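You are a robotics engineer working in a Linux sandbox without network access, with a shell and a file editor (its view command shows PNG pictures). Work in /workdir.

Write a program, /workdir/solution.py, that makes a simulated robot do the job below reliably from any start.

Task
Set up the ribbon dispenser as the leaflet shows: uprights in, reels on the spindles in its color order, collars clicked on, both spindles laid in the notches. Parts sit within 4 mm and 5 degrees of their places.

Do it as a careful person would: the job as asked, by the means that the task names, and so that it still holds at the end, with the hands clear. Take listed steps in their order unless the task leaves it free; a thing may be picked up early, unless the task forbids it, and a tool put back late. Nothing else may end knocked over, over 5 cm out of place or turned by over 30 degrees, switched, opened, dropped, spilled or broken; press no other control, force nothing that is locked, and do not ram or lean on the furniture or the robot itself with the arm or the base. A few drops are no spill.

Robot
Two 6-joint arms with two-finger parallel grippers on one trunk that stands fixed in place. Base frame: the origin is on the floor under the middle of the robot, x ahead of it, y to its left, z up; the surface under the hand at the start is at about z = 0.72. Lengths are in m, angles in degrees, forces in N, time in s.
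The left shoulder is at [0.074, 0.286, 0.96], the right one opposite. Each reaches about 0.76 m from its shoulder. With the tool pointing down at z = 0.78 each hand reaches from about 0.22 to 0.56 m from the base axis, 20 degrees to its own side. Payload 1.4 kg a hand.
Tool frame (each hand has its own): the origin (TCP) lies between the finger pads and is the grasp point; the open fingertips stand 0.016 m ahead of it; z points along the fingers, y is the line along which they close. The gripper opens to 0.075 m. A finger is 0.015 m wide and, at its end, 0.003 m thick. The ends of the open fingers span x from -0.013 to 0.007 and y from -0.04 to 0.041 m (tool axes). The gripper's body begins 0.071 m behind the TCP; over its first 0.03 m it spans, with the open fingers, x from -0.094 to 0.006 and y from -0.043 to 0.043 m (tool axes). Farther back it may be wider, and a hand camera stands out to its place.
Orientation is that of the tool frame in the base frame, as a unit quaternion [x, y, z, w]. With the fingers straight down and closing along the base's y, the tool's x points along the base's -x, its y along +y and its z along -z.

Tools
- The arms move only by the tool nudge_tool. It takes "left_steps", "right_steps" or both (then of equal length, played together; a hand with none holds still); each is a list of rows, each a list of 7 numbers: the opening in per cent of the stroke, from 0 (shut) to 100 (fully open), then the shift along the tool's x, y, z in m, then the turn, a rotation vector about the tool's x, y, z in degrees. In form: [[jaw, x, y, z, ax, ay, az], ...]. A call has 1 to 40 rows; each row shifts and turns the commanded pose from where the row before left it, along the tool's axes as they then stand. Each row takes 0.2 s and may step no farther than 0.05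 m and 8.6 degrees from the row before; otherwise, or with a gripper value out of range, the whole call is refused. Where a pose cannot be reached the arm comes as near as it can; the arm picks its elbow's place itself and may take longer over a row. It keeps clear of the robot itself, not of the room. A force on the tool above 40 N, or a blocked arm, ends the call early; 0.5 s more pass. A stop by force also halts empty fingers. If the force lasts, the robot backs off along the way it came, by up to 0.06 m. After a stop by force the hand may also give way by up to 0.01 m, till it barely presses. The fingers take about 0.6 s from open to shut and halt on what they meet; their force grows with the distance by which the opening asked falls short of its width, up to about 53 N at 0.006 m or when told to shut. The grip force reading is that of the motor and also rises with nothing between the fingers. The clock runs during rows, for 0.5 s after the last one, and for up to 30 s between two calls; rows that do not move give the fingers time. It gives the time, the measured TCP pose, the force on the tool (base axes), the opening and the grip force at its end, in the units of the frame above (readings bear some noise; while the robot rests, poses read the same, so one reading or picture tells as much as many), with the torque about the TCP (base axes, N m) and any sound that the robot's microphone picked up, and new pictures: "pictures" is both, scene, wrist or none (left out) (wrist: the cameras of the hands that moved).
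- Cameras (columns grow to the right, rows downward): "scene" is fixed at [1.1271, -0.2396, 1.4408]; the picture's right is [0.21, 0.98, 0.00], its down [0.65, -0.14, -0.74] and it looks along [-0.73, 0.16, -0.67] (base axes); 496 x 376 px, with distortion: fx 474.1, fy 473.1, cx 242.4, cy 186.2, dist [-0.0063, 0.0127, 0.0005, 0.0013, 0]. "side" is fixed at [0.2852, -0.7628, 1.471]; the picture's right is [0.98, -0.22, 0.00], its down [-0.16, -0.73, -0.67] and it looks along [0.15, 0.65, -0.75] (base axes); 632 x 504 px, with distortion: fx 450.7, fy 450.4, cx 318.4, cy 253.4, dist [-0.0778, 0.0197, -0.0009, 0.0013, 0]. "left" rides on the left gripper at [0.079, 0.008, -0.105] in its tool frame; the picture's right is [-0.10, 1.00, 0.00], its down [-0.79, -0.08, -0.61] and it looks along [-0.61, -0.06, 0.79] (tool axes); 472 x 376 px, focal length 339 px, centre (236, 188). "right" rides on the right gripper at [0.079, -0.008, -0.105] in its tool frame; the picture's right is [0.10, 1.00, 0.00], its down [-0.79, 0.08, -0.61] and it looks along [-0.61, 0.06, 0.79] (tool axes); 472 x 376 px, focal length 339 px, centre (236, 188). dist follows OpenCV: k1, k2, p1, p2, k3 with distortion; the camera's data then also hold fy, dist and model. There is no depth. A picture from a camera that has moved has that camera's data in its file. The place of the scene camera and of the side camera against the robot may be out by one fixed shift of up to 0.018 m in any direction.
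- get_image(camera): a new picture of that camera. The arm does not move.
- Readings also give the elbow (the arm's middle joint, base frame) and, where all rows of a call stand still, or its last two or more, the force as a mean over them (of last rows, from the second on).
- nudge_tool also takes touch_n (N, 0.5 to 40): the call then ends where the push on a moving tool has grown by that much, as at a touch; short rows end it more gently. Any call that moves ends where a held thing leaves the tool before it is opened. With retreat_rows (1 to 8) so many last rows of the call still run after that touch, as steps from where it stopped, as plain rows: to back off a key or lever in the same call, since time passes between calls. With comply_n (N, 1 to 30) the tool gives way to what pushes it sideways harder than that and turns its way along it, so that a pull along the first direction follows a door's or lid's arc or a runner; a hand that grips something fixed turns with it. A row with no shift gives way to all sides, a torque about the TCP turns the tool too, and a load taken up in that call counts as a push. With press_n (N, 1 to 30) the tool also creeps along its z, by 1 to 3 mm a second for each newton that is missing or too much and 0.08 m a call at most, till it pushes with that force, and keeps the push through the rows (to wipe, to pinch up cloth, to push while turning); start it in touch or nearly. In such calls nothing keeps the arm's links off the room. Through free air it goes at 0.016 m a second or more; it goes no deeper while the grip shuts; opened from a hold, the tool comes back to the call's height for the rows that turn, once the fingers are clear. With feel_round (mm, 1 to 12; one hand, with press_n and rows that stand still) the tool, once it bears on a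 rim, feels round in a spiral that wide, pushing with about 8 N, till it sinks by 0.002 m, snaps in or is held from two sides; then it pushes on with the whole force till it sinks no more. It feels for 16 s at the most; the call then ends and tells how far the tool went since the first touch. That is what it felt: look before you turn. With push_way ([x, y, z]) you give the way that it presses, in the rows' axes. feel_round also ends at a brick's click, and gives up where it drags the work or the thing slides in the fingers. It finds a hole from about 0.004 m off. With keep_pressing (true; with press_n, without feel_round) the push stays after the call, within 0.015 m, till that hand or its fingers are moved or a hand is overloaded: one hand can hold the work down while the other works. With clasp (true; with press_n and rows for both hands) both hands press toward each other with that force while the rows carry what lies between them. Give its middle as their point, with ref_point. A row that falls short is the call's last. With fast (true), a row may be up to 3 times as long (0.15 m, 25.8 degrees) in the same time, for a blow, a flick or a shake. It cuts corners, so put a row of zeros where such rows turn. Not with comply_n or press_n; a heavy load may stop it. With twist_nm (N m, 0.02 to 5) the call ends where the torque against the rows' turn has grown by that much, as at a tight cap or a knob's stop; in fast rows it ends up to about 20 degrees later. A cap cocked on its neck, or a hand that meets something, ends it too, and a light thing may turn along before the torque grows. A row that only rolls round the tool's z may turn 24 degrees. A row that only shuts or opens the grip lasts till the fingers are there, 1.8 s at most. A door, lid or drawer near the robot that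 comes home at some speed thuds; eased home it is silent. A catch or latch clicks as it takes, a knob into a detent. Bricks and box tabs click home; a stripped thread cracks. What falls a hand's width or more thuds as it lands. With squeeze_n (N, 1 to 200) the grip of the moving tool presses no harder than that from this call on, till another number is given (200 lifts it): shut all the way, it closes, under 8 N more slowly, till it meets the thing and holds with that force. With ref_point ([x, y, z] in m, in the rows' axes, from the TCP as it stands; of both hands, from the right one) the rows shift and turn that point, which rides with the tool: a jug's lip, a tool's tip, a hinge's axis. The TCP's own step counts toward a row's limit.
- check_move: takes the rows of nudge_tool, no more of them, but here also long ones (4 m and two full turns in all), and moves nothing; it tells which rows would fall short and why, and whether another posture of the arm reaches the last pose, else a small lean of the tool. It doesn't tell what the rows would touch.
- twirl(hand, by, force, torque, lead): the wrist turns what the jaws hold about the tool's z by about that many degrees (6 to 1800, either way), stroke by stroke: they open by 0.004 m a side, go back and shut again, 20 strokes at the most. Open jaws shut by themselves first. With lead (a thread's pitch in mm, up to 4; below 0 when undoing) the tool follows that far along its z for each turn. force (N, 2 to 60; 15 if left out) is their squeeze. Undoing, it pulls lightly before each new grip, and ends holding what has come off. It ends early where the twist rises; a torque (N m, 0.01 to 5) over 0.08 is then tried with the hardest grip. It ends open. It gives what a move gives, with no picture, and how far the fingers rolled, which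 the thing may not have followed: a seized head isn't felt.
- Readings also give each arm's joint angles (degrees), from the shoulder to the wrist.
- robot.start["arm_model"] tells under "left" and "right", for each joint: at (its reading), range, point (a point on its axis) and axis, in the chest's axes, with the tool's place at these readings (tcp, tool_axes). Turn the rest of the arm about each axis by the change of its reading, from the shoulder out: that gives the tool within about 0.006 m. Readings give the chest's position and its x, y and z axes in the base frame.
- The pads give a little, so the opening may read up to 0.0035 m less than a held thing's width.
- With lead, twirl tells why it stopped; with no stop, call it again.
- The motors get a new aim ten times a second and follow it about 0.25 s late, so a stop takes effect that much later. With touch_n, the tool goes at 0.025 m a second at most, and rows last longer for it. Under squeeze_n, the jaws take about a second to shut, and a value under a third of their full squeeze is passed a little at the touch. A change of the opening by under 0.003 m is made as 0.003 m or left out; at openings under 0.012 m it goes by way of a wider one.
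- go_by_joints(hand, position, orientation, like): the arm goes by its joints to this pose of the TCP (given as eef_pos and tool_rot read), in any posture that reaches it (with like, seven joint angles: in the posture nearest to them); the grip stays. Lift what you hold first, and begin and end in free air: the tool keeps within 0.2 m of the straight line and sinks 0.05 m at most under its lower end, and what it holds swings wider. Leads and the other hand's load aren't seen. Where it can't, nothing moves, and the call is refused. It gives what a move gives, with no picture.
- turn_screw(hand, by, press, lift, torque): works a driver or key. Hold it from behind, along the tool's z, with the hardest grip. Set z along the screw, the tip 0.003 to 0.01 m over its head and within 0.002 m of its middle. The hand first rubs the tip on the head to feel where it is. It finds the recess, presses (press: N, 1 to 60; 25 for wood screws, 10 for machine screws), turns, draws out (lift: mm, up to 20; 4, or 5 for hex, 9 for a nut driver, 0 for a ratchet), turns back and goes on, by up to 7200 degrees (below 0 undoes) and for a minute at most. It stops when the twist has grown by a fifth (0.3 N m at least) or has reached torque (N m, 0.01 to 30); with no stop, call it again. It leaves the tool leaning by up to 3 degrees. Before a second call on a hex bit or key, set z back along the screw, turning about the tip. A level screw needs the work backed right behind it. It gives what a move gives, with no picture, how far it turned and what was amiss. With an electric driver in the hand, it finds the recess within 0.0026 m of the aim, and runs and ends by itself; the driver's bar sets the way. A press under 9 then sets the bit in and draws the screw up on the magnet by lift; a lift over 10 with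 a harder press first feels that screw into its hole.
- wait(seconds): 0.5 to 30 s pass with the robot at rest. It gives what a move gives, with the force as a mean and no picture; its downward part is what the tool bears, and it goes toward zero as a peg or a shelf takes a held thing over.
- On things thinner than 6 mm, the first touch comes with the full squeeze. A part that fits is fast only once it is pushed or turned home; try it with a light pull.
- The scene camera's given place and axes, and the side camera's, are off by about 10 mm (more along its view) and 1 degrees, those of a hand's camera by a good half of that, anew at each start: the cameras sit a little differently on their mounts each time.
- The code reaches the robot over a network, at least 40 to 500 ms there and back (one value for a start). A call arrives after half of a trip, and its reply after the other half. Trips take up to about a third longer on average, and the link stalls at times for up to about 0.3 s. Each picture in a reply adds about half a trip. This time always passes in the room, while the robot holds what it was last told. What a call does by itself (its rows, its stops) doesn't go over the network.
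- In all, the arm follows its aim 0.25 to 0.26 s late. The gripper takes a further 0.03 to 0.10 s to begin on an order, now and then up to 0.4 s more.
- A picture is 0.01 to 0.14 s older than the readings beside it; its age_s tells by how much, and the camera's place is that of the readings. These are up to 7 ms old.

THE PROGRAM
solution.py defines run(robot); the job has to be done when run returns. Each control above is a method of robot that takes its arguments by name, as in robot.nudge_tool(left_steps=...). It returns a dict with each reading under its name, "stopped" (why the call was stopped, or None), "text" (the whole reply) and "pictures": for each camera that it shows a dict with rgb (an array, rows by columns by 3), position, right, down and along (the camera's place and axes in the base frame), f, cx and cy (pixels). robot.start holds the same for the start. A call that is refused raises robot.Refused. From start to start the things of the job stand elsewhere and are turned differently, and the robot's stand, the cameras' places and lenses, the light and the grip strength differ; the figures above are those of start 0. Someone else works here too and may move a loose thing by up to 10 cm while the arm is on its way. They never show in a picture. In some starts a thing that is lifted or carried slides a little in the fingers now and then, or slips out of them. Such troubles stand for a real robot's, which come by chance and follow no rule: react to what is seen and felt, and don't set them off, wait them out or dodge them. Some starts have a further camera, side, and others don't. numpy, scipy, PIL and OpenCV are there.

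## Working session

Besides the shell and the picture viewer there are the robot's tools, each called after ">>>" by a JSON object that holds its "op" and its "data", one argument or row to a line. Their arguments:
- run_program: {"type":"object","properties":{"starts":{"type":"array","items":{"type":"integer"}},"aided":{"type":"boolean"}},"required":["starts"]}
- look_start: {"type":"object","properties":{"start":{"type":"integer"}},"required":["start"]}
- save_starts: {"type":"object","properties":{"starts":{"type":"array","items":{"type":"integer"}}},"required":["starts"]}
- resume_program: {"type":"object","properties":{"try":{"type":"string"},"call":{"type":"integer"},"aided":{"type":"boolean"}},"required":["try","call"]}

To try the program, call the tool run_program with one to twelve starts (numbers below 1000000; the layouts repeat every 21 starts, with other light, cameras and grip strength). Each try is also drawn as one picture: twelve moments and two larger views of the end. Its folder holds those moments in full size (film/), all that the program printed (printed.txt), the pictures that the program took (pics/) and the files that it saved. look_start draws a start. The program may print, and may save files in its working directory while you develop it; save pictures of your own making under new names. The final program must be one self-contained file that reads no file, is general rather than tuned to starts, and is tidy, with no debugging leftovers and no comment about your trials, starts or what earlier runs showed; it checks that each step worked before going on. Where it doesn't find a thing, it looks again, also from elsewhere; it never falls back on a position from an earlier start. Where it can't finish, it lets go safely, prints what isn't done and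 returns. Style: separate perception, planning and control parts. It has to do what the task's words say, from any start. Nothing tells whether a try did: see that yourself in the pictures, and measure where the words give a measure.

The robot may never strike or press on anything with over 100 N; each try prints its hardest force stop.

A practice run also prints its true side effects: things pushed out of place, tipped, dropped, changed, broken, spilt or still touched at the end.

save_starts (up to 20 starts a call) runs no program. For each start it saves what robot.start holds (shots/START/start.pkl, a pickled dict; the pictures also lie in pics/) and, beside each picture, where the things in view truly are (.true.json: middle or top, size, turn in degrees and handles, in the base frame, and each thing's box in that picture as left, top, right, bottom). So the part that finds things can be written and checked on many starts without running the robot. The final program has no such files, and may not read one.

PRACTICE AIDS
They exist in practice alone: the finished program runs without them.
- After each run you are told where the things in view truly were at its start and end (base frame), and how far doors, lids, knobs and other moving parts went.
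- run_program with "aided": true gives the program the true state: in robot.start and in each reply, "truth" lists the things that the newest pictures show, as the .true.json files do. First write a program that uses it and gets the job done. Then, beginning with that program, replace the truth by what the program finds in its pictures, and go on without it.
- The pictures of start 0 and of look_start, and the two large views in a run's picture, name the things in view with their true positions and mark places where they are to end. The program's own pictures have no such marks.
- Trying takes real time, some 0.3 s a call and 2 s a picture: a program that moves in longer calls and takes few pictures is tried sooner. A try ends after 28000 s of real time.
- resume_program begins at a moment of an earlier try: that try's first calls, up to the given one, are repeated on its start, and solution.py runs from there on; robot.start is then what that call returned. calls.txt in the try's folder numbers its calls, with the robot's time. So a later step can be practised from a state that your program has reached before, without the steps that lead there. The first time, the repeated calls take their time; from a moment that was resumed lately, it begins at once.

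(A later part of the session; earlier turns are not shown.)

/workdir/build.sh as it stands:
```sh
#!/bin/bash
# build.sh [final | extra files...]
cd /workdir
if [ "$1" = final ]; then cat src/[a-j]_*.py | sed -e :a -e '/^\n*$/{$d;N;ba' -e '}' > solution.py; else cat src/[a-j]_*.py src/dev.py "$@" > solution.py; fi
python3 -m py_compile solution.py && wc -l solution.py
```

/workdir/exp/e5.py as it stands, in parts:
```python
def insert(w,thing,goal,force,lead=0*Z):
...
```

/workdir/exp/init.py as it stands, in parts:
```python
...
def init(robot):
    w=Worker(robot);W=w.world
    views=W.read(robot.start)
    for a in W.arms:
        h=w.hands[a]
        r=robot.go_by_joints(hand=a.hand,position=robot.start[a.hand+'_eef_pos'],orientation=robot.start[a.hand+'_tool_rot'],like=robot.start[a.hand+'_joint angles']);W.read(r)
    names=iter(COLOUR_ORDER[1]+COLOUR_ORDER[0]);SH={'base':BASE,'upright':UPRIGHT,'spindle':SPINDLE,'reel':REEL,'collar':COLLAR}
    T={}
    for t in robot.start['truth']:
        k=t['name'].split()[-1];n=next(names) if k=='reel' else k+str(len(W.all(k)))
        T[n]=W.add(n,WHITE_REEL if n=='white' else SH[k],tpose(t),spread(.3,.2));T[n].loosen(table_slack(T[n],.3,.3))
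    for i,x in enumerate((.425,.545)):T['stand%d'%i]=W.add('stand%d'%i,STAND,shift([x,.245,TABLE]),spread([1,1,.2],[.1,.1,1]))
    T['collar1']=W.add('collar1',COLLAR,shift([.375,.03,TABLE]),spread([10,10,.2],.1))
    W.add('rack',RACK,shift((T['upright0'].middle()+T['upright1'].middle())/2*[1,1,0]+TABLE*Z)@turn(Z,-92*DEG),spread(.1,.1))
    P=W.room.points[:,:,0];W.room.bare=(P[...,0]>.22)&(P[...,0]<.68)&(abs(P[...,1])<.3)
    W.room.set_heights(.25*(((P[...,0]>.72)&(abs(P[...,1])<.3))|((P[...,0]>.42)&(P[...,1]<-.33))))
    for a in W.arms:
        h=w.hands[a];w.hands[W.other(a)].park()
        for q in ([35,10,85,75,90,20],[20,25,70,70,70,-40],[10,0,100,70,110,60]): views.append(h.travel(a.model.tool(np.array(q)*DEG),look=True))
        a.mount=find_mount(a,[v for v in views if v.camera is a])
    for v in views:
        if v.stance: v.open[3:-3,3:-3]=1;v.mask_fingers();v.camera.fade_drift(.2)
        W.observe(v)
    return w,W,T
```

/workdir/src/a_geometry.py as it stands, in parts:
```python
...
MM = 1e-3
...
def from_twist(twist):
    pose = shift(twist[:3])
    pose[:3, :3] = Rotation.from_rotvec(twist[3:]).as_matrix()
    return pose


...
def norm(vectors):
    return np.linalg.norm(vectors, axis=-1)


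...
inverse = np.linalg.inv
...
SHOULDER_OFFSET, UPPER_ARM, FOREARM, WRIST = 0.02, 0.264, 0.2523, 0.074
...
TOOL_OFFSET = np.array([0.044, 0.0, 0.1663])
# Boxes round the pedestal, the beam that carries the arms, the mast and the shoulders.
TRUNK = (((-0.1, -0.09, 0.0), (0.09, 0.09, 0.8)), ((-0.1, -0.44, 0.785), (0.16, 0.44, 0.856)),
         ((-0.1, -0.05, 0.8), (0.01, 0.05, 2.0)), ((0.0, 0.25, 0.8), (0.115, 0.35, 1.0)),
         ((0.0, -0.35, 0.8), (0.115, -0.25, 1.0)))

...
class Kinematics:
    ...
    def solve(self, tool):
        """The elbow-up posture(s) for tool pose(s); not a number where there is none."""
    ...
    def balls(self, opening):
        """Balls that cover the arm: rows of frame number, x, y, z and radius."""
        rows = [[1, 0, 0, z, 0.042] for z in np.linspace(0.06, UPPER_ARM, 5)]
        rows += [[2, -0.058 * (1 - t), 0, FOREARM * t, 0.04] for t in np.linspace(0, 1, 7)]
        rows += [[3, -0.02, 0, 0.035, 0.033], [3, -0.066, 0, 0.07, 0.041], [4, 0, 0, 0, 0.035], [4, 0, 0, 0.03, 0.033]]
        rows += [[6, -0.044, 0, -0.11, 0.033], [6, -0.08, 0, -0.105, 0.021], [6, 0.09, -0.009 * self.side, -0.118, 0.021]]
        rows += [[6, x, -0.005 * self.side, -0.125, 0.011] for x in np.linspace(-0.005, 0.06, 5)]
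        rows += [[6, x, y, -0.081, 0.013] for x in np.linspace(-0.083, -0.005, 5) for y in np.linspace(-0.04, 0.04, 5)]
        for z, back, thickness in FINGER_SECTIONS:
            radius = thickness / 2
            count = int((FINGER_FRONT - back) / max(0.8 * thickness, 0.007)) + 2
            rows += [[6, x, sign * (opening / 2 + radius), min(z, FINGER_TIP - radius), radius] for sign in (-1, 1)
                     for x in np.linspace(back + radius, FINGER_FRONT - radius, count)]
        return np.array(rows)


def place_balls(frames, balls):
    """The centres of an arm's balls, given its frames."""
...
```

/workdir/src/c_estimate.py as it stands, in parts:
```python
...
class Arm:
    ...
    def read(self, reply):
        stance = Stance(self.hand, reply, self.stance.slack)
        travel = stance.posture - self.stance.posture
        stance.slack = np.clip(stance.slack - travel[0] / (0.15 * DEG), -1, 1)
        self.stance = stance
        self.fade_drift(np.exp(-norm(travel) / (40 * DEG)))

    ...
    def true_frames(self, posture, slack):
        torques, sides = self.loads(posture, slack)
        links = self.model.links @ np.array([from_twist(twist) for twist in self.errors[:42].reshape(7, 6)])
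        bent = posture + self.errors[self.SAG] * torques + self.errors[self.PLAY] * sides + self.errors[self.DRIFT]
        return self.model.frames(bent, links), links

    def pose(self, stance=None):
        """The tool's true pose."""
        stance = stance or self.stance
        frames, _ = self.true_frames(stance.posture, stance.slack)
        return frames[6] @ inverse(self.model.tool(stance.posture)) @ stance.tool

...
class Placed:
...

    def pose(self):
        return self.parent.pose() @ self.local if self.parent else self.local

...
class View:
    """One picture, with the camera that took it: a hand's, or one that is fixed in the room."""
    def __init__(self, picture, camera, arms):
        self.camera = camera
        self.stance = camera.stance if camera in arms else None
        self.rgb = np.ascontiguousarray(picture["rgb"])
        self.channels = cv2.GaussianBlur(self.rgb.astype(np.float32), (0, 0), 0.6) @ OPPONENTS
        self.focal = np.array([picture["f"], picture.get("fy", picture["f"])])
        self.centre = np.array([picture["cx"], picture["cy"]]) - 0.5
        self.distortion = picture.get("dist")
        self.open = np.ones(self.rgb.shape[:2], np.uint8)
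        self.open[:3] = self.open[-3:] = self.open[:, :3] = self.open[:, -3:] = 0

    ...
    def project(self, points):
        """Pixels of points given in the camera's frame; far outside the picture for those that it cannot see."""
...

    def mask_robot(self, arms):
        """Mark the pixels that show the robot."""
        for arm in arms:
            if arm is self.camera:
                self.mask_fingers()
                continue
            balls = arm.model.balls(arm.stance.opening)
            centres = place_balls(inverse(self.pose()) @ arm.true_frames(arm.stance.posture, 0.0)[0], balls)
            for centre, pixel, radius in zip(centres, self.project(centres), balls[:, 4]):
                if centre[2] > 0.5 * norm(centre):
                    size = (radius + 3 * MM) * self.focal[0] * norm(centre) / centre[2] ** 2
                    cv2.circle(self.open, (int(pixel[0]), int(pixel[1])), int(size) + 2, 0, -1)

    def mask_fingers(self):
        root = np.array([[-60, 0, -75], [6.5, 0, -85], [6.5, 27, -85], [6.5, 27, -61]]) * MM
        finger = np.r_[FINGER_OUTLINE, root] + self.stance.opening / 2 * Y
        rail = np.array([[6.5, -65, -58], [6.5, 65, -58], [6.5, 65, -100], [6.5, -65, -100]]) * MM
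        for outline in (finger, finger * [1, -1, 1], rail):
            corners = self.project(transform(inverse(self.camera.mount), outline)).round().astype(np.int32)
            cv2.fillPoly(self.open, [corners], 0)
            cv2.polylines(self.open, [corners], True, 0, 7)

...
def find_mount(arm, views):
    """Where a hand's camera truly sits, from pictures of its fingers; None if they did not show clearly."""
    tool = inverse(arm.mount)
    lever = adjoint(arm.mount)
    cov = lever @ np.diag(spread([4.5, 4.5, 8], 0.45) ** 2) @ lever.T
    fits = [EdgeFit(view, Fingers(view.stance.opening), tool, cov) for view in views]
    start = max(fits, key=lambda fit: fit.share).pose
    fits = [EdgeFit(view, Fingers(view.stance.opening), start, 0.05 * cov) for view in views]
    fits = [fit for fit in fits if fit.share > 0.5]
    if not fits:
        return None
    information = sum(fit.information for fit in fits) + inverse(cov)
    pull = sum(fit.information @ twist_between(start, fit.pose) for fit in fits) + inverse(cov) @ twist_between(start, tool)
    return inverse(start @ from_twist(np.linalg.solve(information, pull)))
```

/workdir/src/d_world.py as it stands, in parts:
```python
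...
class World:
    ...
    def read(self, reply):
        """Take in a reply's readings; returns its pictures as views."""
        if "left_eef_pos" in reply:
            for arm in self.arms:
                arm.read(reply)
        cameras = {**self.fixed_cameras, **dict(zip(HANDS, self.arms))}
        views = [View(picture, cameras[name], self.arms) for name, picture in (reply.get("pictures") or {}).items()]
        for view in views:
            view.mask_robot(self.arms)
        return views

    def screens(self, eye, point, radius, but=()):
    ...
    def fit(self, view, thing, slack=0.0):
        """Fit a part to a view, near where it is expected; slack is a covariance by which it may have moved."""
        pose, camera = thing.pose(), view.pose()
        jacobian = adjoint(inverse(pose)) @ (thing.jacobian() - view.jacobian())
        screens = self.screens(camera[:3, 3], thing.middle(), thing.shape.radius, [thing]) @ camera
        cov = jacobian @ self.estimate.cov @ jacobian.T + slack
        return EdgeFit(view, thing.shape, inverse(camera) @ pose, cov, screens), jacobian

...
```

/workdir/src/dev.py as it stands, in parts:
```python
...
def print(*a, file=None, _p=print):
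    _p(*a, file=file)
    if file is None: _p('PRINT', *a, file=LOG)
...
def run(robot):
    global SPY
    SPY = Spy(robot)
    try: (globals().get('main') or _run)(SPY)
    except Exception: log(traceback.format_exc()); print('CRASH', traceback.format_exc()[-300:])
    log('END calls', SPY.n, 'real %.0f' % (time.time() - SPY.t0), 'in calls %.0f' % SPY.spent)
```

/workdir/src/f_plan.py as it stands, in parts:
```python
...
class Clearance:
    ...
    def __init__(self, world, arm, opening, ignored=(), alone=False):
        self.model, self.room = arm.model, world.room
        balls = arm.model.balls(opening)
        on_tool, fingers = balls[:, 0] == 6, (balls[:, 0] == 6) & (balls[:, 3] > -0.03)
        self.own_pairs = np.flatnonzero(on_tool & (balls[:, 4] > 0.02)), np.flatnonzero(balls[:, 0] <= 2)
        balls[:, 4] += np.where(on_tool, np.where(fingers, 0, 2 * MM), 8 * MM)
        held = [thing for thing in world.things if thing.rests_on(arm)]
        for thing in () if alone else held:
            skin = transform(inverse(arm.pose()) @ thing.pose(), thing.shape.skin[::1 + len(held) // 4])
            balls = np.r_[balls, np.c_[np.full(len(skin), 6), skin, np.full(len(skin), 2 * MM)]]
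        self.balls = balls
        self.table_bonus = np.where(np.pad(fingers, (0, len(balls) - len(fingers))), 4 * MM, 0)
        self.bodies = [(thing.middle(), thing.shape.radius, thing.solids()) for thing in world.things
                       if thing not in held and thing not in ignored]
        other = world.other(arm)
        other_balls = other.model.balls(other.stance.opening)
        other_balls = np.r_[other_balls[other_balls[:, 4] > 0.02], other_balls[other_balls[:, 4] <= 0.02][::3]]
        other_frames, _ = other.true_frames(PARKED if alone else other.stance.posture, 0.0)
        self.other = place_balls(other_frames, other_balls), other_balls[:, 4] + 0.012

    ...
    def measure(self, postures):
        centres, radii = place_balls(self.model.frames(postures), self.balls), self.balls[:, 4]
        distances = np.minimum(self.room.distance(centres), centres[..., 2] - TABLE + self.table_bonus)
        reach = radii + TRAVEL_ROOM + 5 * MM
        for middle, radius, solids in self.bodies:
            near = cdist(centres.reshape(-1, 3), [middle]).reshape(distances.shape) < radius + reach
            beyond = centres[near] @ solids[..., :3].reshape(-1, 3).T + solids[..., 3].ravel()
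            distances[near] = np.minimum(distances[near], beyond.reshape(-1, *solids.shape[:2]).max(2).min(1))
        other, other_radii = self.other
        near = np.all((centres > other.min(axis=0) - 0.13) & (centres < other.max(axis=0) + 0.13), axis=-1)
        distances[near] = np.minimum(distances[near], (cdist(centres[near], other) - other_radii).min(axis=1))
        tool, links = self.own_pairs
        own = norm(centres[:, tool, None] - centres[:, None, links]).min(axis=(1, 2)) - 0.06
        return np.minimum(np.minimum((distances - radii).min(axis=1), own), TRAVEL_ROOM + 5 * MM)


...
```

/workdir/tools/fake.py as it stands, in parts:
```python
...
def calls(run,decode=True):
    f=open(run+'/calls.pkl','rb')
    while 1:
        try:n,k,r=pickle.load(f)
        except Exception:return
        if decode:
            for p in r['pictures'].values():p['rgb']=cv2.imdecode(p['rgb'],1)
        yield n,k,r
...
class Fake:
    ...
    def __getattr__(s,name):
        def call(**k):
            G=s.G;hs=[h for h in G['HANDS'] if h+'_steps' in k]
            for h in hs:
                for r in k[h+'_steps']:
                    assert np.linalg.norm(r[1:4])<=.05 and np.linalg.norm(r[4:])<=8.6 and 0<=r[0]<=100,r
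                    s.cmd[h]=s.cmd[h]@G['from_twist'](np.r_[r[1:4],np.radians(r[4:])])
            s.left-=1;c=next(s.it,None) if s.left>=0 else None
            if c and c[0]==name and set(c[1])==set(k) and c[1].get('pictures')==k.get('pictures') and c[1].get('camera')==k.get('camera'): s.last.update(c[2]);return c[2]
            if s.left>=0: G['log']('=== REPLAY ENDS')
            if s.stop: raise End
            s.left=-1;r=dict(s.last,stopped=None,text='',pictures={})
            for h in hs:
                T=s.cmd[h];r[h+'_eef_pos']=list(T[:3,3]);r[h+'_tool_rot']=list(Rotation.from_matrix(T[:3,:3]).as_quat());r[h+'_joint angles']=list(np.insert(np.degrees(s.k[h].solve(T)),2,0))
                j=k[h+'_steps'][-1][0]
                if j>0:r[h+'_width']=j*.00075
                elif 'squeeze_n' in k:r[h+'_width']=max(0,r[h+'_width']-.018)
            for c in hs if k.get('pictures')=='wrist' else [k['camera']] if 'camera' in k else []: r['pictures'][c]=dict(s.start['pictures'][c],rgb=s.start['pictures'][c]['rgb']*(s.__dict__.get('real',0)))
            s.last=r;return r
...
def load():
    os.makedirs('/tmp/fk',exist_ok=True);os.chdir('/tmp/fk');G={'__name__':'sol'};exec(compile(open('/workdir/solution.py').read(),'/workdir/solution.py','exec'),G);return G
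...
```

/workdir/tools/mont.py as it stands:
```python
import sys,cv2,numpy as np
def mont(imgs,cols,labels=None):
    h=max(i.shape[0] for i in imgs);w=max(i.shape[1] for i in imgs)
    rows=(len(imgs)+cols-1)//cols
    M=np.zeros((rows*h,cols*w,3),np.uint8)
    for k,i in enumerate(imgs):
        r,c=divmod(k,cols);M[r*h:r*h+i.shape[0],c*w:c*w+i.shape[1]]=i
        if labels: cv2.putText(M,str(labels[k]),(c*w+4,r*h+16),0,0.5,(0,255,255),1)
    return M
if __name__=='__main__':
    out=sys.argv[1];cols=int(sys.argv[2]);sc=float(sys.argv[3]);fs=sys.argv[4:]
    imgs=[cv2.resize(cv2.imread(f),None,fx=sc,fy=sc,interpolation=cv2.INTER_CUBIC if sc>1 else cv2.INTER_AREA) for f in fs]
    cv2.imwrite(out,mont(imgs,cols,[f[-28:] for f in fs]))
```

```bash
cd /workdir && python3 - <<'E'
s=open('src/a_geometry.py').read()
s=s.replace('''the beam that carries the arms, the mast and the shoulders.''','''the beam that carries the arms and the mast.''')
s=s.replace('''(0.01, 0.05, 2.0)), ((0.0, 0.25, 0.8), (0.115, 0.35, 1.0)),
         ((0.0, -0.35, 0.8), (0.115, -0.25, 1.0)))''','''(0.01, 0.05, 2.0)))''')
s=s.replace("rows = [[1, 0, 0, z, 0.042] for z in np.linspace(0.06, UPPER_ARM, 5)]","rows = [[0, 0, 0, -0.06, 0.045]] + [[1, 0, 0, z, 0.042] for z in np.linspace(0, UPPER_ARM, 7)]")
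open('src/a_geometry.py','w').write(s)
s=open('src/f_plan.py').read()
s=s.replace('''        self.own_pairs = np.flatnonzero(on_tool & (balls[:, 4] > 0.02)), np.flatnonzero(balls[:, 0] <= 2)
''','')
s=s.replace('''        self.balls = balls
''','''        self.balls = balls
        self.own_pairs = (balls[:, 0] == 6) & ((balls[:, 4] > 0.02) | (np.arange(len(balls)) % 12 == 0)), balls[:, 0] <= 2
''')
s=s.replace('''np.minimum((distances - radii).min(axis=1), own)''','''np.minimum((distances - radii)[:, self.balls[:, 0] >= 2].min(axis=1), own)''')
s=s.replace("centres[:, tool, None] - centres[:, None, links]","centres[:, tool][:, :, None] - centres[:, links][:, None]")
open('src/f_plan.py','w').write(s)
s=open('src/dev.py').read()
s=s.replace("print('CRASH', traceback.format_exc()[-300:])","print('CRASH', traceback.format_exc().splitlines()[-1])")
open('src/dev.py','w').write(s)
E
./build.sh exp/init.py exp/e5.py; time python3 tools/fake.py runs/008_start3; grep -v -e '^#' -e lack -e see -e HEIGHT /tmp/fk/dev.txt | tail -60
```

```text
1468 solution.py
CRASH numpy.linalg.LinAlgError: 0-dimensional array given. Array must be at least two-dimensional
=== REPLAY ENDS
Traceback (most recent call last):
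ValueError: not enough values to unpack (expected 2, got 0)

During handling of the above exception, another exception occurred:

Traceback (most recent call last):
  File "/workdir/solution.py", line 1406, in run
    try: (globals().get('main') or _run)(SPY)
         ~~~~~~~~~~~~~~~~~~~~~~~~~~~~~~~^^^^^
  File "/workdir/solution.py", line 1457, in main
    w,W,T=init(robot);base=T['base0']
          ~~~~^^^^^^^
  File "/workdir/solution.py", line 1431, in init
    if v.stance: v.open[3:-3,3:-3]=1;v.mask_fingers();v.camera.fade_drift(.2)
                                     ~~~~~~~~~~~~~~^^
  File "/workdir/solution.py", line 631, in mask_fingers
    corners = self.project(transform(inverse(self.camera.mount), outline)).round().astype(np.int32)
                                     ~~~~~~~^^^^^^^^^^^^^^^^^^^
numpy.linalg.LinAlgError: 0-dimensional array given. Array must be at least two-dimensional

PRINT CRASH numpy.linalg.LinAlgError: 0-dimensional array given. Array must be at least two-dimensional
END calls 10 real 1 in calls 0
real	0m1.099s
user	0m0.935s
sys	0m0.164s
```

```bash
cd /workdir && sed -i "s/rgb'\]\*(s.__dict__.get('real',0))/rgb']*int(G['SPY'].n<12)/" tools/fake.py && sed -i 's/log(traceback.format_exc());/log("\\n".join(l for l in traceback.format_exc().splitlines()[-16:] if "^^" not in l));/' src/dev.py && ./build.sh exp/init.py exp/e5.py; time python3 tools/fake.py runs/008_start3; grep -v -e '^#' -e lack -e see -e HEIGHT /tmp/fk/dev.txt | tail -40
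```

```text
1468 solution.py
CRASH numpy.linalg.LinAlgError: 0-dimensional array given. Array must be at least two-dimensional
=== REPLAY ENDS
  File "/workdir/solution.py", line 1457, in main
    w,W,T=init(robot);base=T['base0']
  File "/workdir/solution.py", line 1431, in init
    if v.stance: v.open[3:-3,3:-3]=1;v.mask_fingers();v.camera.fade_drift(.2)
  File "/workdir/solution.py", line 631, in mask_fingers
    corners = self.project(transform(inverse(self.camera.mount), outline)).round().astype(np.int32)
    _assert_stacked_square(a)
    raise LinAlgError('%d-dimensional array given. Array must be '
            'at least two-dimensional' % a.ndim)
numpy.linalg.LinAlgError: 0-dimensional array given. Array must be at least two-dimensional
PRINT CRASH numpy.linalg.LinAlgError: 0-dimensional array given. Array must be at least two-dimensional
END calls 10 real 1 in calls 0
real	0m1.197s
user	0m1.016s
sys	0m0.180s
```

```bash
cd /workdir && python3 - <<'E'
s=open('src/c_estimate.py').read()
a=s.index('        self.open = np.ones(self.rgb');b=s.index('    def pose(self):\n        return self.camera.pose(self.stance)')
s=s[:a]+'''        self.clear = np.pad(np.ones(np.subtract(self.rgb.shape[:2], 6), np.uint8), 3)
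        for arm in arms:
            if arm is not camera:
                self.mask_arm(arm)
        self.mask_fingers()

'''+s[b:]
a=s.index('    def mask_robot');b=s.index('        root = np.array([[-60')
s=s[:a]+'''    def mask_arm(self, arm):
        balls = arm.model.balls(arm.stance.opening)
        centres = place_balls(inverse(self.pose()) @ arm.true_frames(arm.stance.posture, 0.0)[0], balls)
        for centre, pixel, radius in zip(centres, self.project(centres), balls[:, 4]):
            if centre[2] > 0.5 * norm(centre):
                size = (radius + 3 * MM) * self.focal[0] * norm(centre) / centre[2] ** 2
                cv2.circle(self.clear, (int(pixel[0]), int(pixel[1])), int(size) + 2, 0, -1)

    def mask_fingers(self):
        """Leave open only those pixels that show neither an arm nor the camera's own gripper."""
        self.open = self.clear.copy()
        if not self.stance:
            return
'''+s[b:]
s=s.replace('''    """Where a hand's camera truly sits, from pictures of its fingers; None if they did not show clearly."""
    tool = inverse(arm.mount)
''','''    """Find where a hand's camera truly sits, from the fingers in its pictures."""
    for view in views:
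        view.open = view.clear
    tool = inverse(arm.mount)
''')
s=s.replace('''    fits = [fit for fit in fits if fit.share > 0.5]
    if not fits:
        return None
''','''    fits = [fit for fit in fits if fit.share > 0.5]
''')
s=s.replace('''    return inverse(start @ from_twist(np.linalg.solve(information, pull)))
''','''    arm.mount = inverse(start @ from_twist(np.linalg.solve(information, pull)))
    for view in views:
        view.mask_fingers()
''')
open('src/c_estimate.py','w').write(s)
s=open('src/d_world.py').read()
s=s.replace('''        views = [View(picture, cameras[name], self.arms) for name, picture in (reply.get("pictures") or {}).items()]
        for view in views:
            view.mask_robot(self.arms)
        return views
''','''        return [View(picture, cameras[name], self.arms) for name, picture in (reply.get("pictures") or {}).items()]
''')
open('src/d_world.py','w').write(s)
s=open('exp/init.py').read()
s=s.replace("a.mount=find_mount","find_mount").replace("v.open[3:-3,3:-3]=1;v.mask_fingers();","")
open('exp/init.py','w').write(s)
E
./build.sh exp/init.py exp/e5.py; time python3 tools/fake.py runs/008_start3; grep -v -e '^#' -e lack -e see -e HEIGHT -e PRINT /tmp/fk/dev.txt | tail -40
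```

```text
1469 solution.py
the upright1 is not where it was
the upright0 is not where it was
the spindle0 is not where it was
the spindle0 is not where it was
the orange is not where it was
the orange is not where it was
the yellow is not where it was
the yellow is not where it was
the green is not where it was
the teal is not where it was
the blue is not where it was
the collar0 is not where it was
=== REPLAY ENDS
  PLAN upright1 at [321. 313. 765.] -0.23 0.0s right pitch 50 h60 direct
  PLAN upright0 at [277. 314. 765.] -0.10 0.0s left pitch 10 h60 direct
  PLAN spindle0 at [552.8 369.  731. ] -0.83 1.0s left pitch 100 h84 [258.6 137.  738. ]
  PLAN spindle0 at [340.   90.  730.9] -0.23 0.2s right pitch 90 h115 direct
  PLAN orange at [651. -51. 733.] -0.73 0.4s right pitch 45 h20 [320. 100. 720.]
  route 5 0.4s [ 56.3  37.6 118.  -20.6  87.4  -2.6]
  PLAN orange at [320. 100. 733.] -0.04 0.2s left pitch 30 h21 direct
  PLAN yellow at [ 283.8 -367.1  733. ] -0.73 0.4s right pitch 7 h20 [350. -20. 720.]
  route 4 1.2s [ 46.6  42.6  94.8  38.7  83.6 -58.2]
  PLAN yellow at [350. -20. 733.] -0.07 0.2s left pitch 38 h20 direct
  PLAN green at [ 410.4 -227.9  733.1] -0.02 0.1s left pitch 45 h20 direct
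  PLAN teal at [338.8 178.2 733.1] -0.06 0.2s left pitch 30 h21 direct
  PLAN blue at [ 262.  -192.1  733. ] -0.00 0.2s left pitch 38 h20 direct
  PLAN collar0 at [ 331. -221.  726.] -0.07 0.1s left pitch 38 h20 direct
END calls 176 real 25 in calls 0
real	0m25.764s
user	0m25.562s
sys	0m0.196s
```

>>> {"op": "run_program", "data": {
  "starts": [3],
  "aided": true
}}

```text
start 3: the program ran to its end; ended at 484 s after 187 calls; force stops 0; side effects: rr collar is still touched; picture: runs/009_start3/film.png
truly, at the start (base frame, m): ribbon dispenser base middle [0.5, 0.03, 0.731], turned -90.0 degrees; notched upright middle [0.277, 0.314, 0.765], turned -92.0 degrees; notched upright middle [0.321, 0.313, 0.765], turned -92.0 degrees; ribbon spindle middle [0.553, 0.369, 0.731], turned 87.0 degrees; satin reel middle [0.289, 0.024, 0.733], turned -151.0 degrees; satin reel middle [0.435, -0.131, 0.733], turned 175.0 degrees; satin reel middle [0.656, 0.055, 0.733], turned -73.0 degrees; satin reel middle [0.299, -0.074, 0.733], turned -17.0 degrees; satin reel middle [0.654, -0.192, 0.733], turned 176.0 degrees; ribbon spindle middle [0.653, 0.198, 0.731], turned 17.0 degrees; satin reel middle [0.651, -0.051, 0.733], turned 142.0 degrees; satin reel middle [0.284, -0.367, 0.733], turned 157.0 degrees; satin reel middle [0.41, -0.228, 0.733], turned -19.0 degrees; satin reel middle [0.339, 0.178, 0.733], turned 173.0 degrees; satin reel middle [0.262, -0.192, 0.733], turned -111.0 degrees; spindle collar middle [0.331, -0.221, 0.726], turned -101.0 degrees
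truly, at the end (base frame, m): ribbon dispenser base middle [0.501, 0.03, 0.731], turned -90.0 degrees; notched upright middle [0.501, 0.113, 0.765], turned 180.0 degrees; notched upright middle [0.524, -0.064, 0.777], turned 179.0 degrees; ribbon spindle middle [0.428, 0.257, 0.824], turned 135.0 degrees; satin reel middle [0.289, 0.024, 0.733], turned -151.0 degrees; satin reel middle [0.435, -0.131, 0.733], turned 175.0 degrees; satin reel middle [0.656, 0.055, 0.733], turned -73.0 degrees; satin reel middle [0.299, -0.074, 0.733], turned -17.0 degrees; satin reel middle [0.654, -0.192, 0.733], turned 176.0 degrees; ribbon spindle middle [0.653, 0.198, 0.731], turned 17.0 degrees; satin reel middle [0.495, 0.25, 0.749], turned -138.0 degrees; satin reel middle [0.424, 0.22, 0.775], turned -5.0 degrees; satin reel middle [0.428, 0.256, 0.811], turned 31.0 degrees; satin reel middle [0.428, 0.258, 0.837], turned -149.0 degrees; satin reel middle [0.428, 0.261, 0.863], turned -45.0 degrees; spindle collar middle [0.335, -0.219, 0.76], turned -94.0 degrees
CRASH <run_path>.Failure: the collar0 cannot be put in its place as it is held
```

```bash
cd /workdir && head -120 runs/009_start3/dev.txt | cut -c1-170; tail -1 runs/009_start3/dev.txt
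```

```text
#1 t1 l go 0 [356.9 161.6 940.4] F [-0.8 -0.7 -0.6] w74.9 g0 
#2 t2 r go 0 [ 272.  -449.5 1004.9] F [0.  0.7 0.3] w74.9 g0 
#3 t5 r nu 8 [ 332.2 -358.6 1110.1] F [-0.4  0.7 -0.9] w74.9 g0 
#4 t7 l nu 7 [ 312.3  105.3 1017. ] F [-1.5  3.1 -2.7] w74.9 g0 PIC
#5 t10 l nu 11 [ 435.2  131.  1004.9] F [-1.6  0.8  0.2] w74.9 g0 PIC
#6 t16 l nu 22 [ 354.3  268.7 1000.7] F [-3.2 -0.4 -1.7] w74.9 g0 PIC
#7 t19 l nu 9 [ 335.2  356.9 1112.4] F [3.5 1.3 6.3] w74.9 g0 
#8 t22 r nu 13 [ 313.  -105.5 1020.4] F [-1.  -1.5 -0.8] w74.9 g0 PIC
#9 t25 r nu 11 [ 436.1 -129.6 1004.9] F [-1.4  0.1 -0.1] w74.9 g0 PIC
#10 t31 r nu 22 [ 354.9 -267.7  999.5] F [1.7 0.8 0.7] w74.9 g0 PIC
  PLAN upright1 at [321. 313. 765.] -0.23 0.0s right pitch 50 h60 direct
#11 t38 r nu 26 [321.3 281.  845.8] F [-0.2 -0.4  0.8] w27.4 g0 PIC
    see upright1 True 0.94(1.7) n101 moved [ 0.  -0.1  0. ] 0.1d err[ 0.  -0.1  0. ] tilt0/0
#12 t41 r nu 6 [323.3 297.1 823.1] F [-1.9 -3.1  0.3] w27.4 g0 PIC
    see upright1 True 0.89(1.0) n156 moved [-0.  0. -0.] 0.0d err[ 0.  -0.1  0. ] tilt0/0
      lack [-2.1  0.7 -4.2]
#13 t43 r nu 5 [320.2 311.6 801.4] F [ -5.5 -13.3   1.2] w27.4 g0 
      lack [ 1.4 -2.  -0.8]
#14 t44 r nu 1 [321.2 313.8 792.5] F [-2.6 -5.   1.1] w27.4 g0 
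      lack [0.5 0.1 1.4]
#15 t45 r nu 1 [322.1 313.8 793.9] F [-0.7 -3.1  0.5] w27.4 g0 
      lack [ 0.5 -0.3 -0. ]
#16 t46 r nu 2 [321.8 314.2 794.2] F [-0.1  0.2  1.7] w9.4 g52 
#17 t49 r nu 9 [320.5 308.9 817.3] F [ 0.9  0.6 -1.7] w9.4 g52 PIC
    see upright1 True 0.79(2.0) 0.84(1.6) 0.96(1.6) n41 moved [0.2 1.7 6.5] 6.4d err[-0.2  1.9  7.7] tilt2/5
#18 t55 r nu 23 [498.5 -52.3 810.1] F [ 3.   3.4 -0.5] w9.4 g52 PIC
    see base0 True 0.84(1.6) 0.88(1.5) 0.61(2.6) n136 moved [-0. -0.  0.] 0.0d err[ 0.1  0.  -0.3] tilt0/0
    see upright1 True 0.63(2.7) 0.79(3.3) 0.86(1.7) n42 moved [-1.3  0.2  4.9] 2.1d err[-0.2  0.6 15.8] tilt7/1
#19 t57 r nu 5 [509.  -50.8 808.3] F [-6.2 -4.   4.8] w9.4 g52 PIC
    see orange True 0.80(4.5) 0.79(2.3) n70 moved [-5.5  0.2 -0. ] 0.0d err[-5.3  0.4 -0. ] tilt0/0
    see white True 0.76(4.4) 0.77(3.0) n123 moved [-3.6 -1.6 -0. ] 0.1d err[-3.5 -1.9  0. ] tilt0/0
    see black True 0.68(3.8) 0.72(1.7) n229 moved [-3.8  1.6 -0. ] 0.0d err[-3.  -0.2 -0. ] tilt0/0
    see base0 True 0.93(3.0) n126 moved [-0. -0. -0.] 0.0d err[ 0.1  0.  -0.3] tilt0/0
    see upright1 True 0.58(3.0) 0.76(0.7) 0.76(0.4) n44 moved [ 0.2  0.  -0.7] 0.4d err[ 0.4  0.5 14.4] tilt6/1
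      lack [ -5.2  -5.4 -11.7]
#20 t59 r nu 4 [511.5 -50.1 807. ] F [-4.  -0.9  7.7] w9.4 g52 
      lack [ -8.6  -6.6 -13.5]
#21 t60 r nu 1 [516.6 -50.5 807.4] F [1.4 4.8 5.4] w9.4 g52 
      lack [-13.4  -6.1 -15.8]
#22 t61 r nu 1 [519.4 -50.1 806.8] F [-2.4  0.5  5.8] w9.4 g52 
      lack [-16.5  -6.2 -15.1]
#23 t62 r nu 1 [521.5 -49.8 806.7] F [-1.3 -1.   5.2] w9.4 g52 
      lack [-18.7  -6.4 -15. ]
#24 t64 r nu 5 [523.7 -49.2 805.6] F [-4.6 -2.2  6.7] w9.4 g52 
  HEIGHT [22.1  6.2 33. ]
#25 t68 r nu 13 [524.3 -49.  805.4] F [-4.4 -2.   6. ] w9.4 g52 
  HEIGHT ring 1 [22.8  6.4 32.8]
#26 t71 r nu 13 [526.6 -48.4 805.1] F [-2.8 -1.   5.4] w9.4 g52 
  HEIGHT ring 2 [25.5  6.9 32.5]
#27 t75 r nu 13 [527.  -48.5 805.1] F [-3.4 -1.4  6.2] w9.4 g52 
  HEIGHT ring 3 [25.8  6.9 32.5]
#28 t78 r nu 13 [527.8 -48.6 805.2] F [-3.8 -1.4  6.5] w9.4 g52 
  HEIGHT ring 4 [26.1  7.4 32.5]
#29 t80 r nu 5 [529.  -48.  803.8] F [-7.3 -3.4  8.9] w9.4 g52 
  HEIGHT [28.3  7.5 31.2]
#30 t82 r nu 8 [529.3 -46.7 802.5] F [-4.  -2.4 10.7] w9.4 g53 
  HEIGHT f 5 [29.9  7.1 30. ] dq [-0.5  4.2  2.4  4.3 -2.6  0.2] turn [ 0.1 -5.5  0.9]
#31 t85 r nu 8 [529.3 -45.9 800.9] F [-4.1  0.1 14.1] w9.4 g52 
  HEIGHT f 10 [30.5  7.6 28.4] dq [-0.6  5.3  2.6  6.3 -3.9  0.4] turn [ 0.4 -6.3  0.9]
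#32 t88 r nu 13 [529.2 -45.7 798.4] F [-8.3 -2.5 23.7] w9.4 g52 
  HEIGHT f 20 [30.6  7.7 25.9] dq [-0.7  7.8  4.   8.1 -5.1  0.7] turn [ 0.4 -6.5  0.7]
#33 t94 r nu 24 [533.3 -45.4 802.9] F [0.5 1.4 6.8] w9.4 g52 PIC
    see orange True 0.88(3.1) 0.88(2.2) n89 moved [-3.1  1.3 -0. ] 0.0d err[-4.4  1.6  0. ] tilt0/0
    see white True 0.71(3.6) 0.73(2.5) n125 moved [-0.6  2.3 -0. ] 0.0d err[-1.7  1.  -0. ] tilt0/0
    see base0 True 0.97(2.1) n100 moved [ 0.  0. -0.] 0.0d err[-0.9  0.  -0.3] tilt0/0
    see upright1 True 0.60(1.6) 0.96(3.8) 0.89(1.7) n76 moved [-0.5 -1.3 -1.1] 2.4d err[-2.9 -1.1 14.3] tilt1/4
  HEIGHT [32.   8.4 30.7]
#34 t96 r nu 2 [515.6 -53.9 780.9] F [0.5 0.6 2.7] w27.4 g0 
#35 t99 r nu 9 [486.7 -61.5 820.1] F [ 1.8  0.8 -0.3] w27.4 g0 PIC
    see orange False 0.25(2.8) 0.23(1.8) n124 moved [0. 0. 0.] 0.0d err[-1.6  0.3  0. ] tilt0/0
    see white True 0.81(3.6) 0.89(2.6) n135 moved [ 6.3  1.1 -0. ] 0.0d err[ 4.5  0.8 -0. ] tilt0/0
    see black True 0.75(3.2) 0.76(1.9) n223 moved [ 3.6 -1.5  0. ] 0.0d err[ 1.8 -2.4  0.1] tilt0/0
    see base0 True 0.66(2.4) 0.67(0.9) 0.67(0.4) n140 moved [ 0. -0.  0.] 0.0d err[-0.9  0.  -0.3] tilt0/0
    see upright1 True 0.28(4.7) 0.28(3.4) 0.59(3.2) n103 moved [ 3.8 -3.8 -3. ] 7.9d err[-20.1   3.7 -16.3] tilt15/8
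  PLAN upright0 at [277. 314. 765.] -0.10 0.0s left pitch 10 h60 direct
#36 t103 r nu 18 [ 337.3 -357.7 1104.9] F [4.6 0.4 5.8] w27.4 g0 
#37 t108 l nu 17 [274.9 307.1 844.7] F [0.9 0.5 1.4] w27.1 g0 PIC
    see upright0 True 0.94(2.6) n180 moved [-0.3 -0.3 -0. ] 0.0d err[ 1.7 -0.3 -0. ] tilt0/0
#38 t110 l nu 6 [274.3 308.  816.7] F [-0.2 -1.1  0.9] w27.1 g0 PIC
    see upright0 True 0.90(3.0) 0.90(2.5) n185 moved [ 0.1 -0.6  0. ] 0.1d err[ 1.8 -0.9 -0. ] tilt0/0
      lack [-0.2  0.8 -0.7]
#39 t112 l nu 4 [273.4 311.2 794.5] F [ 1.6 -0.2  0.8] w27.1 g0 
      lack [ 0.6 -0.6 -0.6]
#40 t113 l nu 1 [274.8 311.7 786. ] F [-0.3 -0.7  1.3] w27.1 g0 
      lack [-0.9 -0.3 -0.1]
#41 t114 l nu 2 [273.6 311.5 785.3] F [-0.6 -0.5  1.7] w9.6 g52 
#42 t117 l nu 8 [271.4 311.3 822.2] F [-0.1 -1.  -1.6] w9.6 g52 PIC
    see upright0 True 0.95(4.8) 0.97(2.4) n113 moved [ 0.4  2.5 -1.9] 1.2d err[ 3.2  1.  -1.3] tilt0/1
#43 t121 l nu 17 [496.3 121.3 820.2] F [-2.6  2.3  0.2] w9.4 g52 PIC
    see stand1 True 0.97(3.2) 0.97(2.0) n144 moved [ 3.1 -0.5  0. ] 0.0d 
    see base0 True 0.94(1.6) n118 moved [ 0.  0. -0.] 0.0d err[-0.8  0.1 -0.3] tilt0/0
    see upright0 True 0.98(4.9) 0.98(1.5) n109 moved [-1.   0.4  0.6] 0.6d err[-0.6 -0.   0.8] tilt0/1
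#44 t123 l nu 2 [499.2 118.8 810.3] F [-1.2  0.6 -0.5] w9.4 g52 PIC
    see base0 True 0.96(1.1) n117 moved [ 0.  0. -0.] 0.0d err[-0.8  0.1 -0.3] tilt0/0
    see upright0 True 0.95(0.6) n109 moved [-0.1  0.   0.1] 0.0d err[-0.5  0.2  1.4] tilt1/0
      lack [ 1.9 -0.6 -1.6]
#45 t124 l nu 1 [499.3 118.4 803.4] F [-2.8  1.3 -0.1] w9.4 g52 
      lack [ 1.8 -0.3  2.3]
#46 t126 l nu 1 [502.6 117.8 804.5] F [-7.7  4.3 -1. ] w9.4 g52 
      lack [-1.6  0.9 -0.9]
#47 t127 l nu 1 [500.1 118.9 801.4] F [ 2.1 -0.2 -0.4] w9.4 g52 
      lack [ 1.  -0.3  2.2]
#48 t128 l nu 1 [502.2 118.1 803.7] F [-2.8  0.6 -0.4] w9.4 g53 
      lack [-1.6 -0.  -0.2]
#49 t130 l nu 6 [501.7 117.9 798.2] F [ 2.5 -1.  -0.4] w9.4 g52 
  HEIGHT [ 1.3 -0.3 13.7]
#50 t133 l nu 13 [500.7 118.6 795.7] F [-6.   1.9 -1.1] w9.4 g52 
  HEIGHT ring 1 [-0.2  0.1 11.1]
#51 t135 l nu 5 [500.4 118.4 789.8] F [-1.1  0.3  0.4] w9.4 g52 
  HEIGHT [0.1 0.4 5.3]
#52 t137 l nu 6 [499.2 118.7 786.8] F [ 3.7 -1.9  3. ] w9.4 g52 
  HEIGHT f 5 [-0.8  0.4  2.4] dq [ 0.   1.9 -0.3  0.1  0.2 -0.1] turn [ 0.1 -0.3  0. ]
#53 t139 l nu 6 [499.4 118.5 785.2] F [-1.5 -0.4  7.4] w9.4 g52 
  HEIGHT f 10 [-1.1 -0.1  0.7] dq [ 0.1  2.8  0.8 -0.2  0.3 -0.1] turn [ 0.  -0.   0.1]
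#54 t142 l nu 10 [499.1 119.6 784.6] F [-7.9  2.7 15.1] w9.4 g52 
  HEIGHT f 20 [-1.7  1.2  0. ] dq [ 0.1  5.   2.7 -1.   0.4 -0. ] turn [-0.2  0.3 -0. ]
#55 t146 l nu 18 [501.1 118.4 786.1] F [0.4 0.1 0.6] w9.4 g52 PIC
    see base0 True 0.98(2.0) n126 moved [-0. -0.  0.] 0.0d err[-0.9  0.1 -0.2] tilt0/0
    see upright0 True 0.77(1.9) 0.94(1.4) n77 moved [-1.3  0.2  1. ] 1.8d err[-2.1  0.4  2.1] tilt1/2
  HEIGHT [-2.4  0.   2.2]
END calls 187 real 320 in calls 301
```

```bash
cd /workdir && cat > tools/pv.py <<'E'
"""pv.py RUN 'n1,n2|a-b' COLS SCALE : pictures of calls with the fits drawn (green seen, red not)"""
import sys;sys.path.insert(0,'/workdir/tools')
from fake import *
from mont import mont
run=sys.argv[1];sel=set()
for p in sys.argv[2].split(','):
    a=list(map(int,p.split('-')));sel|=set(range(a[0],a[-1]+1))
cols,sc=int(sys.argv[3]),float(sys.argv[4]);F=[];f=open(os.environ.get('FITS',run+'/fits.pkl'),'rb')
while 1:
    try:F.append(pickle.load(f))
    except Exception:break
ims=[];lab=[]
for i,(n,k,r) in enumerate(calls(run,False)):
    if i in sel:
        for c,p in r['pictures'].items():
            im=cv2.imdecode(p['rgb'],1)[...,::-1];s=sc*472/im.shape[1];im=cv2.resize(im,None,fx=s,fy=s,interpolation=cv2.INTER_CUBIC);im=(255*(im/255.)**.8).astype(np.uint8)
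            for j,cc,name,ok,px in F:
                if j==i and cc==c and not os.environ.get('RAW'):
                    for u,v in (px+.5)*s:
                        im[max(0,int(v)):int(v)+1+(sc>1.3),max(0,int(u)):int(u)+1+(sc>1.3)]=(0,255,0) if ok else (0,0,255)
            ims.append(im[:int(376*sc)]);lab.append(f'{i} {c}')
cv2.imwrite('/workdir/v/a.jpg',mont(ims,cols,lab),[cv2.IMWRITE_JPEG_QUALITY,95,cv2.IMWRITE_JPEG_SAMPLING_FACTOR,cv2.IMWRITE_JPEG_SAMPLING_FACTOR_444])
E
sed -n '121,215p' runs/009_start3/dev.txt | grep -v lack | cut -c1-150; python3 tools/pv.py runs/009_start3 17,18,43,55,67-105 5 0.75
```

```text
#56 t148 l nu 2 [501.2 118.5 786. ] F [0.3 0.3 0.1] w27.4 g0 
#57 t151 l nu 9 [495.  120.1 843.8] F [-2.5  1.5 -1.1] w27.4 g0 PIC
    see base0 True 0.92(1.4) n160 moved [ 0. -0.  0.] 0.0d err[-0.9  0.1 -0.2] tilt0/0
    see upright0 False 0.80(3.2) 0.90(4.8) 0.96(5.5) n179 moved [0. 0. 0.] 0.0d err[-0.8  0.5 -0.1] tilt0/0
  PLAN spindle0 at [552.8 369.  731. ] -0.88 0.9s left pitch 100 h84 [258.6 137.  738. ]
#58 t156 l nu 13 [538.3 368.1 800.2] F [4.4 0.2 0.4] w27.4 g0 PIC
    see stand1 True 0.91(3.3) 0.91(1.5) n142 moved [ 3.7 -0.1  0. ] 0.0d 
    see spindle0 True 0.93(1.6) n127 moved [-0.  -0.1 -0.2] 0.3d err[-0.3 -0.1 -0.1] tilt94/94
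#59 t158 l nu 6 [541.  368.1 770.4] F [12.3  2.2 -0.6] w27.4 g0 PIC
    see spindle0 True 0.80(1.7) 0.85(1.9) 0.85(1.6) n154 moved [ 0.1 -0.  -0.1] 0.0d err[-0.2 -0.2 -0.2] tilt94/94
#60 t160 l nu 5 [543.6 368.2 747.6] F [ 9.8  1.3 -1. ] w27.4 g0 
#61 t161 l nu 1 [543.1 368.9 738.9] F [ 1.1  0.4 -0.7] w27.4 g0 
#62 t162 l nu 1 [543.2 368.4 737.7] F [-3.1 -0.6 -0.3] w27.4 g0 
#63 t163 l nu 1 [544.6 367.3 736.8] F [-2.9  0.3  1.3] w27.4 g0 
#64 t165 l nu 2 [544.6 367.9 736.3] F [ 0.2 -0.3  1. ] w10.8 g52 
#65 t167 l nu 8 [543.4 366.9 766. ] F [ 2.4  1.4 -1.2] w10.8 g52 PIC
    see stand1 True 1.00(3.8) 1.00(0.9) n109 moved [2.2 0.9 0. ] 0.0d 
    see spindle0 True 0.58(3.6) 0.57(2.1) 0.60(2.8) n131 moved [ 1.4 -0.9 -2. ] 2.4d err[ 2.8  0.7 -1. ] tilt95/97
#66 t173 l nu 19 [330.8 103.1 770.6] F [-0.2  0.   0.9] w10.8 g52 PIC
    see spindle0 True 0.63(1.3) 0.68(1.0) 0.66(0.5) n112 moved [-0.1 -0.  -0.4] 0.3d err[-2.1  0.3 -3.1] tilt92/95
#67 t175 l nu 4 [336.  100.9 749.7] F [ 0.9 -0.5  2.5] w10.8 g52 
#68 t177 l nu 6 [337.  102.6 743.1] F [-2.7  1.3  6.8] w10.8 g51 
#69 t178 l nu 2 [331.9 107.5 737.3] F [-1.5 -0.4  1.5] w26.6 g0 
#70 t181 l nu 8 [322.6 114.3 789.8] F [ 0.   0.1 -0.7] w26.6 g0 PIC
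    see spindle0 True 0.64(2.6) 0.64(1.8) 0.64(1.4) n181 moved [ 2.4 -3.8  0.2] 0.3d err[ -3.6   1.2 -10. ] tilt86/94
  PLAN spindle0 at [342.4  86.2 731. ] -0.09 0.2s right pitch 80 h102 direct
#71 t186 l nu 17 [ 335.4  355.8 1100.5] F [ 4.3 -0.3  4.3] w26.6 g0 
#72 t191 r nu 23 [358.5  75.7 807.4] F [-2.  -1.6  0.2] w27.4 g0 PIC
    see spindle0 False 0.53(3.5) 0.51(0.8) 0.55(1.3) n112 moved [0. 0. 0.] 0.0d err[ -3.7   1.2 -10. ] tilt86/94
#73 t194 r nu 6 [351.9  78.5 777.5] F [-4.3 -4.3  0.6] w27.4 g0 PIC
    see spindle0 True 0.59(4.0) 0.59(1.0) 0.64(1.1) n120 moved [0.7 0.8 0.1] 0.7d err[-3.   2.  -9.9] tilt86/94
#74 t196 r nu 5 [348.2  85.3 753. ] F [-5.2 -3.8  1.3] w27.4 g0 
#75 t197 r nu 1 [347.5  85.5 746.9] F [-2.  -3.6 -1.9] w27.4 g0 
#76 t198 r nu 1 [347.7  84.2 744.4] F [-0.5 -0.6  1.2] w27.4 g0 
#77 t199 r nu 2 [347.4  84.2 743.4] F [1.6 1.6 0.3] w10.3 g52 
#78 t202 r nu 8 [345.6  81.4 773. ] F [-0.2 -0.2 -0.6] w10.3 g52 PIC
    see spindle0 True 0.74(2.0) 0.72(3.8) 0.82(2.2) n51 moved [-0.2 -0.7  8.1] 2.9d err[-4.3  1.6 -1.8] tilt86/97
#79 t209 r nu 28 [426.1 247.5 867.7] F [-1.1  0.   0.3] w10.3 g52 PIC
    see spindle0 True 0.73(4.2) 0.94(2.7) n48 moved [ 0.7  1.2 -0.3] 6.4d err[ 4.9 -0.  -2. ] tilt10/5
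#80 t211 r nu 6 [424.4 244.5 850.2] F [-1.4 -1.5  0.2] w10.3 g52 PIC
    see spindle0 True 0.91(1.6) n51 moved [0.2 0.4 0. ] 0.9d err[ 4.3  0.7 -2.8] tilt3/0
#81 t212 r nu 1 [426.5 247.6 853.8] F [-1.2 -1.4 -1.7] w10.3 g52 
#82 t213 r nu 1 [427.5 249.1 856.7] F [0.6 1.9 0.5] w10.3 g52 
#83 t214 r nu 1 [428.9 248.9 857.7] F [0.7 2.4 1.4] w10.3 g52 
#84 t215 r nu 1 [429.6 246.  854.7] F [-0.3  1.2 -0.5] w10.3 g52 
#85 t218 r nu 6 [429.8 244.6 845.6] F [-3.4 -1.1  0.8] w10.3 g52 
  HEIGHT [ 0.4 -1.7 14.3]
#86 t220 r nu 6 [432.4 249.  845.6] F [-2.6 -2.7  3.6] w10.3 g52 
  HEIGHT [ 5.2  5.6 14.4]
#87 t222 r nu 10 [428.9 247.6 830. ] F [-2.7 -4.4  0.9] w10.3 g52 
  HEIGHT f 4 [ 2.1  1.5 -1.2] dq [-0.3  1.1  0.9  1.3  0.2 -0. ] turn [-0.2 -0.9 -0.1]
#88 t226 r nu 11 [430.2 247.  830.8] F [ 0.1 -0.5 -1.4] w10.3 g52 PIC
    see spindle0 True 0.91(1.8) n51 moved [ 0.1  0.1 -0. ] 0.1d err[ 2.4  2.6 -2.1] tilt4/1
  HEIGHT [ 2.1  1.7 -0.4]
#89 t227 r nu 2 [430.3 247.  830.9] F [ 0.4  0.  -0.2] w27.4 g0 
#90 t230 r nu 8 [410.5 207.5 867.2] F [ 3.   4.2 -4.2] w27.4 g0 PIC
    see spindle0 True 0.86(6.6) 0.86(6.5) 0.87(3.3) n102 moved [5.5 6.4 0.1] 3.9d err[ 2.6  3.2 -0.5] tilt0/4
  PLAN orange at [650.2 -50.9 733. ] -0.99 0.3s right pitch 38 h20 [350. -20. 720.]
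#91 t235 r nu 20 [630.9 -59.1 800.1] F [-1.3  0.2  0.8] w74.9 g0 PIC
    see base0 False 0.07(0.2) 0.07(0.2) n22 moved [0. 0. 0.] 0.0d err[-0.8  0.  -0.2] tilt0/0
    see white False 0.39(1.0) 0.39(0.9) n142 moved [0. 0. 0.] 0.0d err[ 0.4 -0.8  0.1] tilt0/0
    see orange False 0.61(1.3) 0.62(2.5) 0.63(2.2) n255 moved [0. 0. 0.] 0.0d err[-0.8  0.1  0. ] tilt0/0
#92 t238 r nu 6 [641.4 -54.7 771.1] F [-4.2 -1.5  0.5] w74.9 g0 PIC
    see white False 0.00(0.0) 0.00(0.0) n43 moved [0. 0. 0.] 0.0d err[ 0.4 -0.8  0.1] tilt0/0
    see orange True 0.62(1.7) 0.61(1.8) 0.60(1.5) n266 moved [ 0.1 -0.  -0. ] 0.1d err[-0.6  0.1  0. ] tilt0/0
#93 t240 r nu 4 [650.1 -52.4 749.3] F [-4.4 -1.6  0.6] w74.9 g0 
#94 t241 r nu 1 [650.2 -52.9 738.7] F [-12.9  -5.4   2.7] w74.9 g0 
#95 t242 r nu 1 [652.5 -51.  741.1] F [-12.1  -5.2   2.3] w74.9 g0 
#96 t243 r nu 1 [650.6 -51.  737.8] F [14.4  6.6 -3.1] w74.9 g0 
#97 t245 r nu 2 [647.9 -51.8 736.3] F [-12.1  -5.9   2.2] w57.1 g25 
#98 t247 r nu 8 [646.  -54.1 772.6] F [-1.8 -0.9 -2.4] w57.1 g25 PIC
    see white False 0.00(0.0) 0.08(1.2) n35 moved [0. 0. 0.] 0.0d err[ 0.4 -0.8  0.1] tilt0/0
    see orange False 0.54(0.6) 0.54(0.4) 0.54(0.2) n195 moved [0. 0. 0.] 0.0d err[ 0.6 -0.2  0.3] tilt1/1
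#99 t252 r nu 19 [353.  -23.9 769.5] F [0.2 0.1 1.8] w57.1 g25 PIC
    see base0 False 0.66(2.1) 0.76(5.1) n119 moved [0. 0. 0.] 0.0d err[-0.8  0.  -0.3] tilt0/0
```

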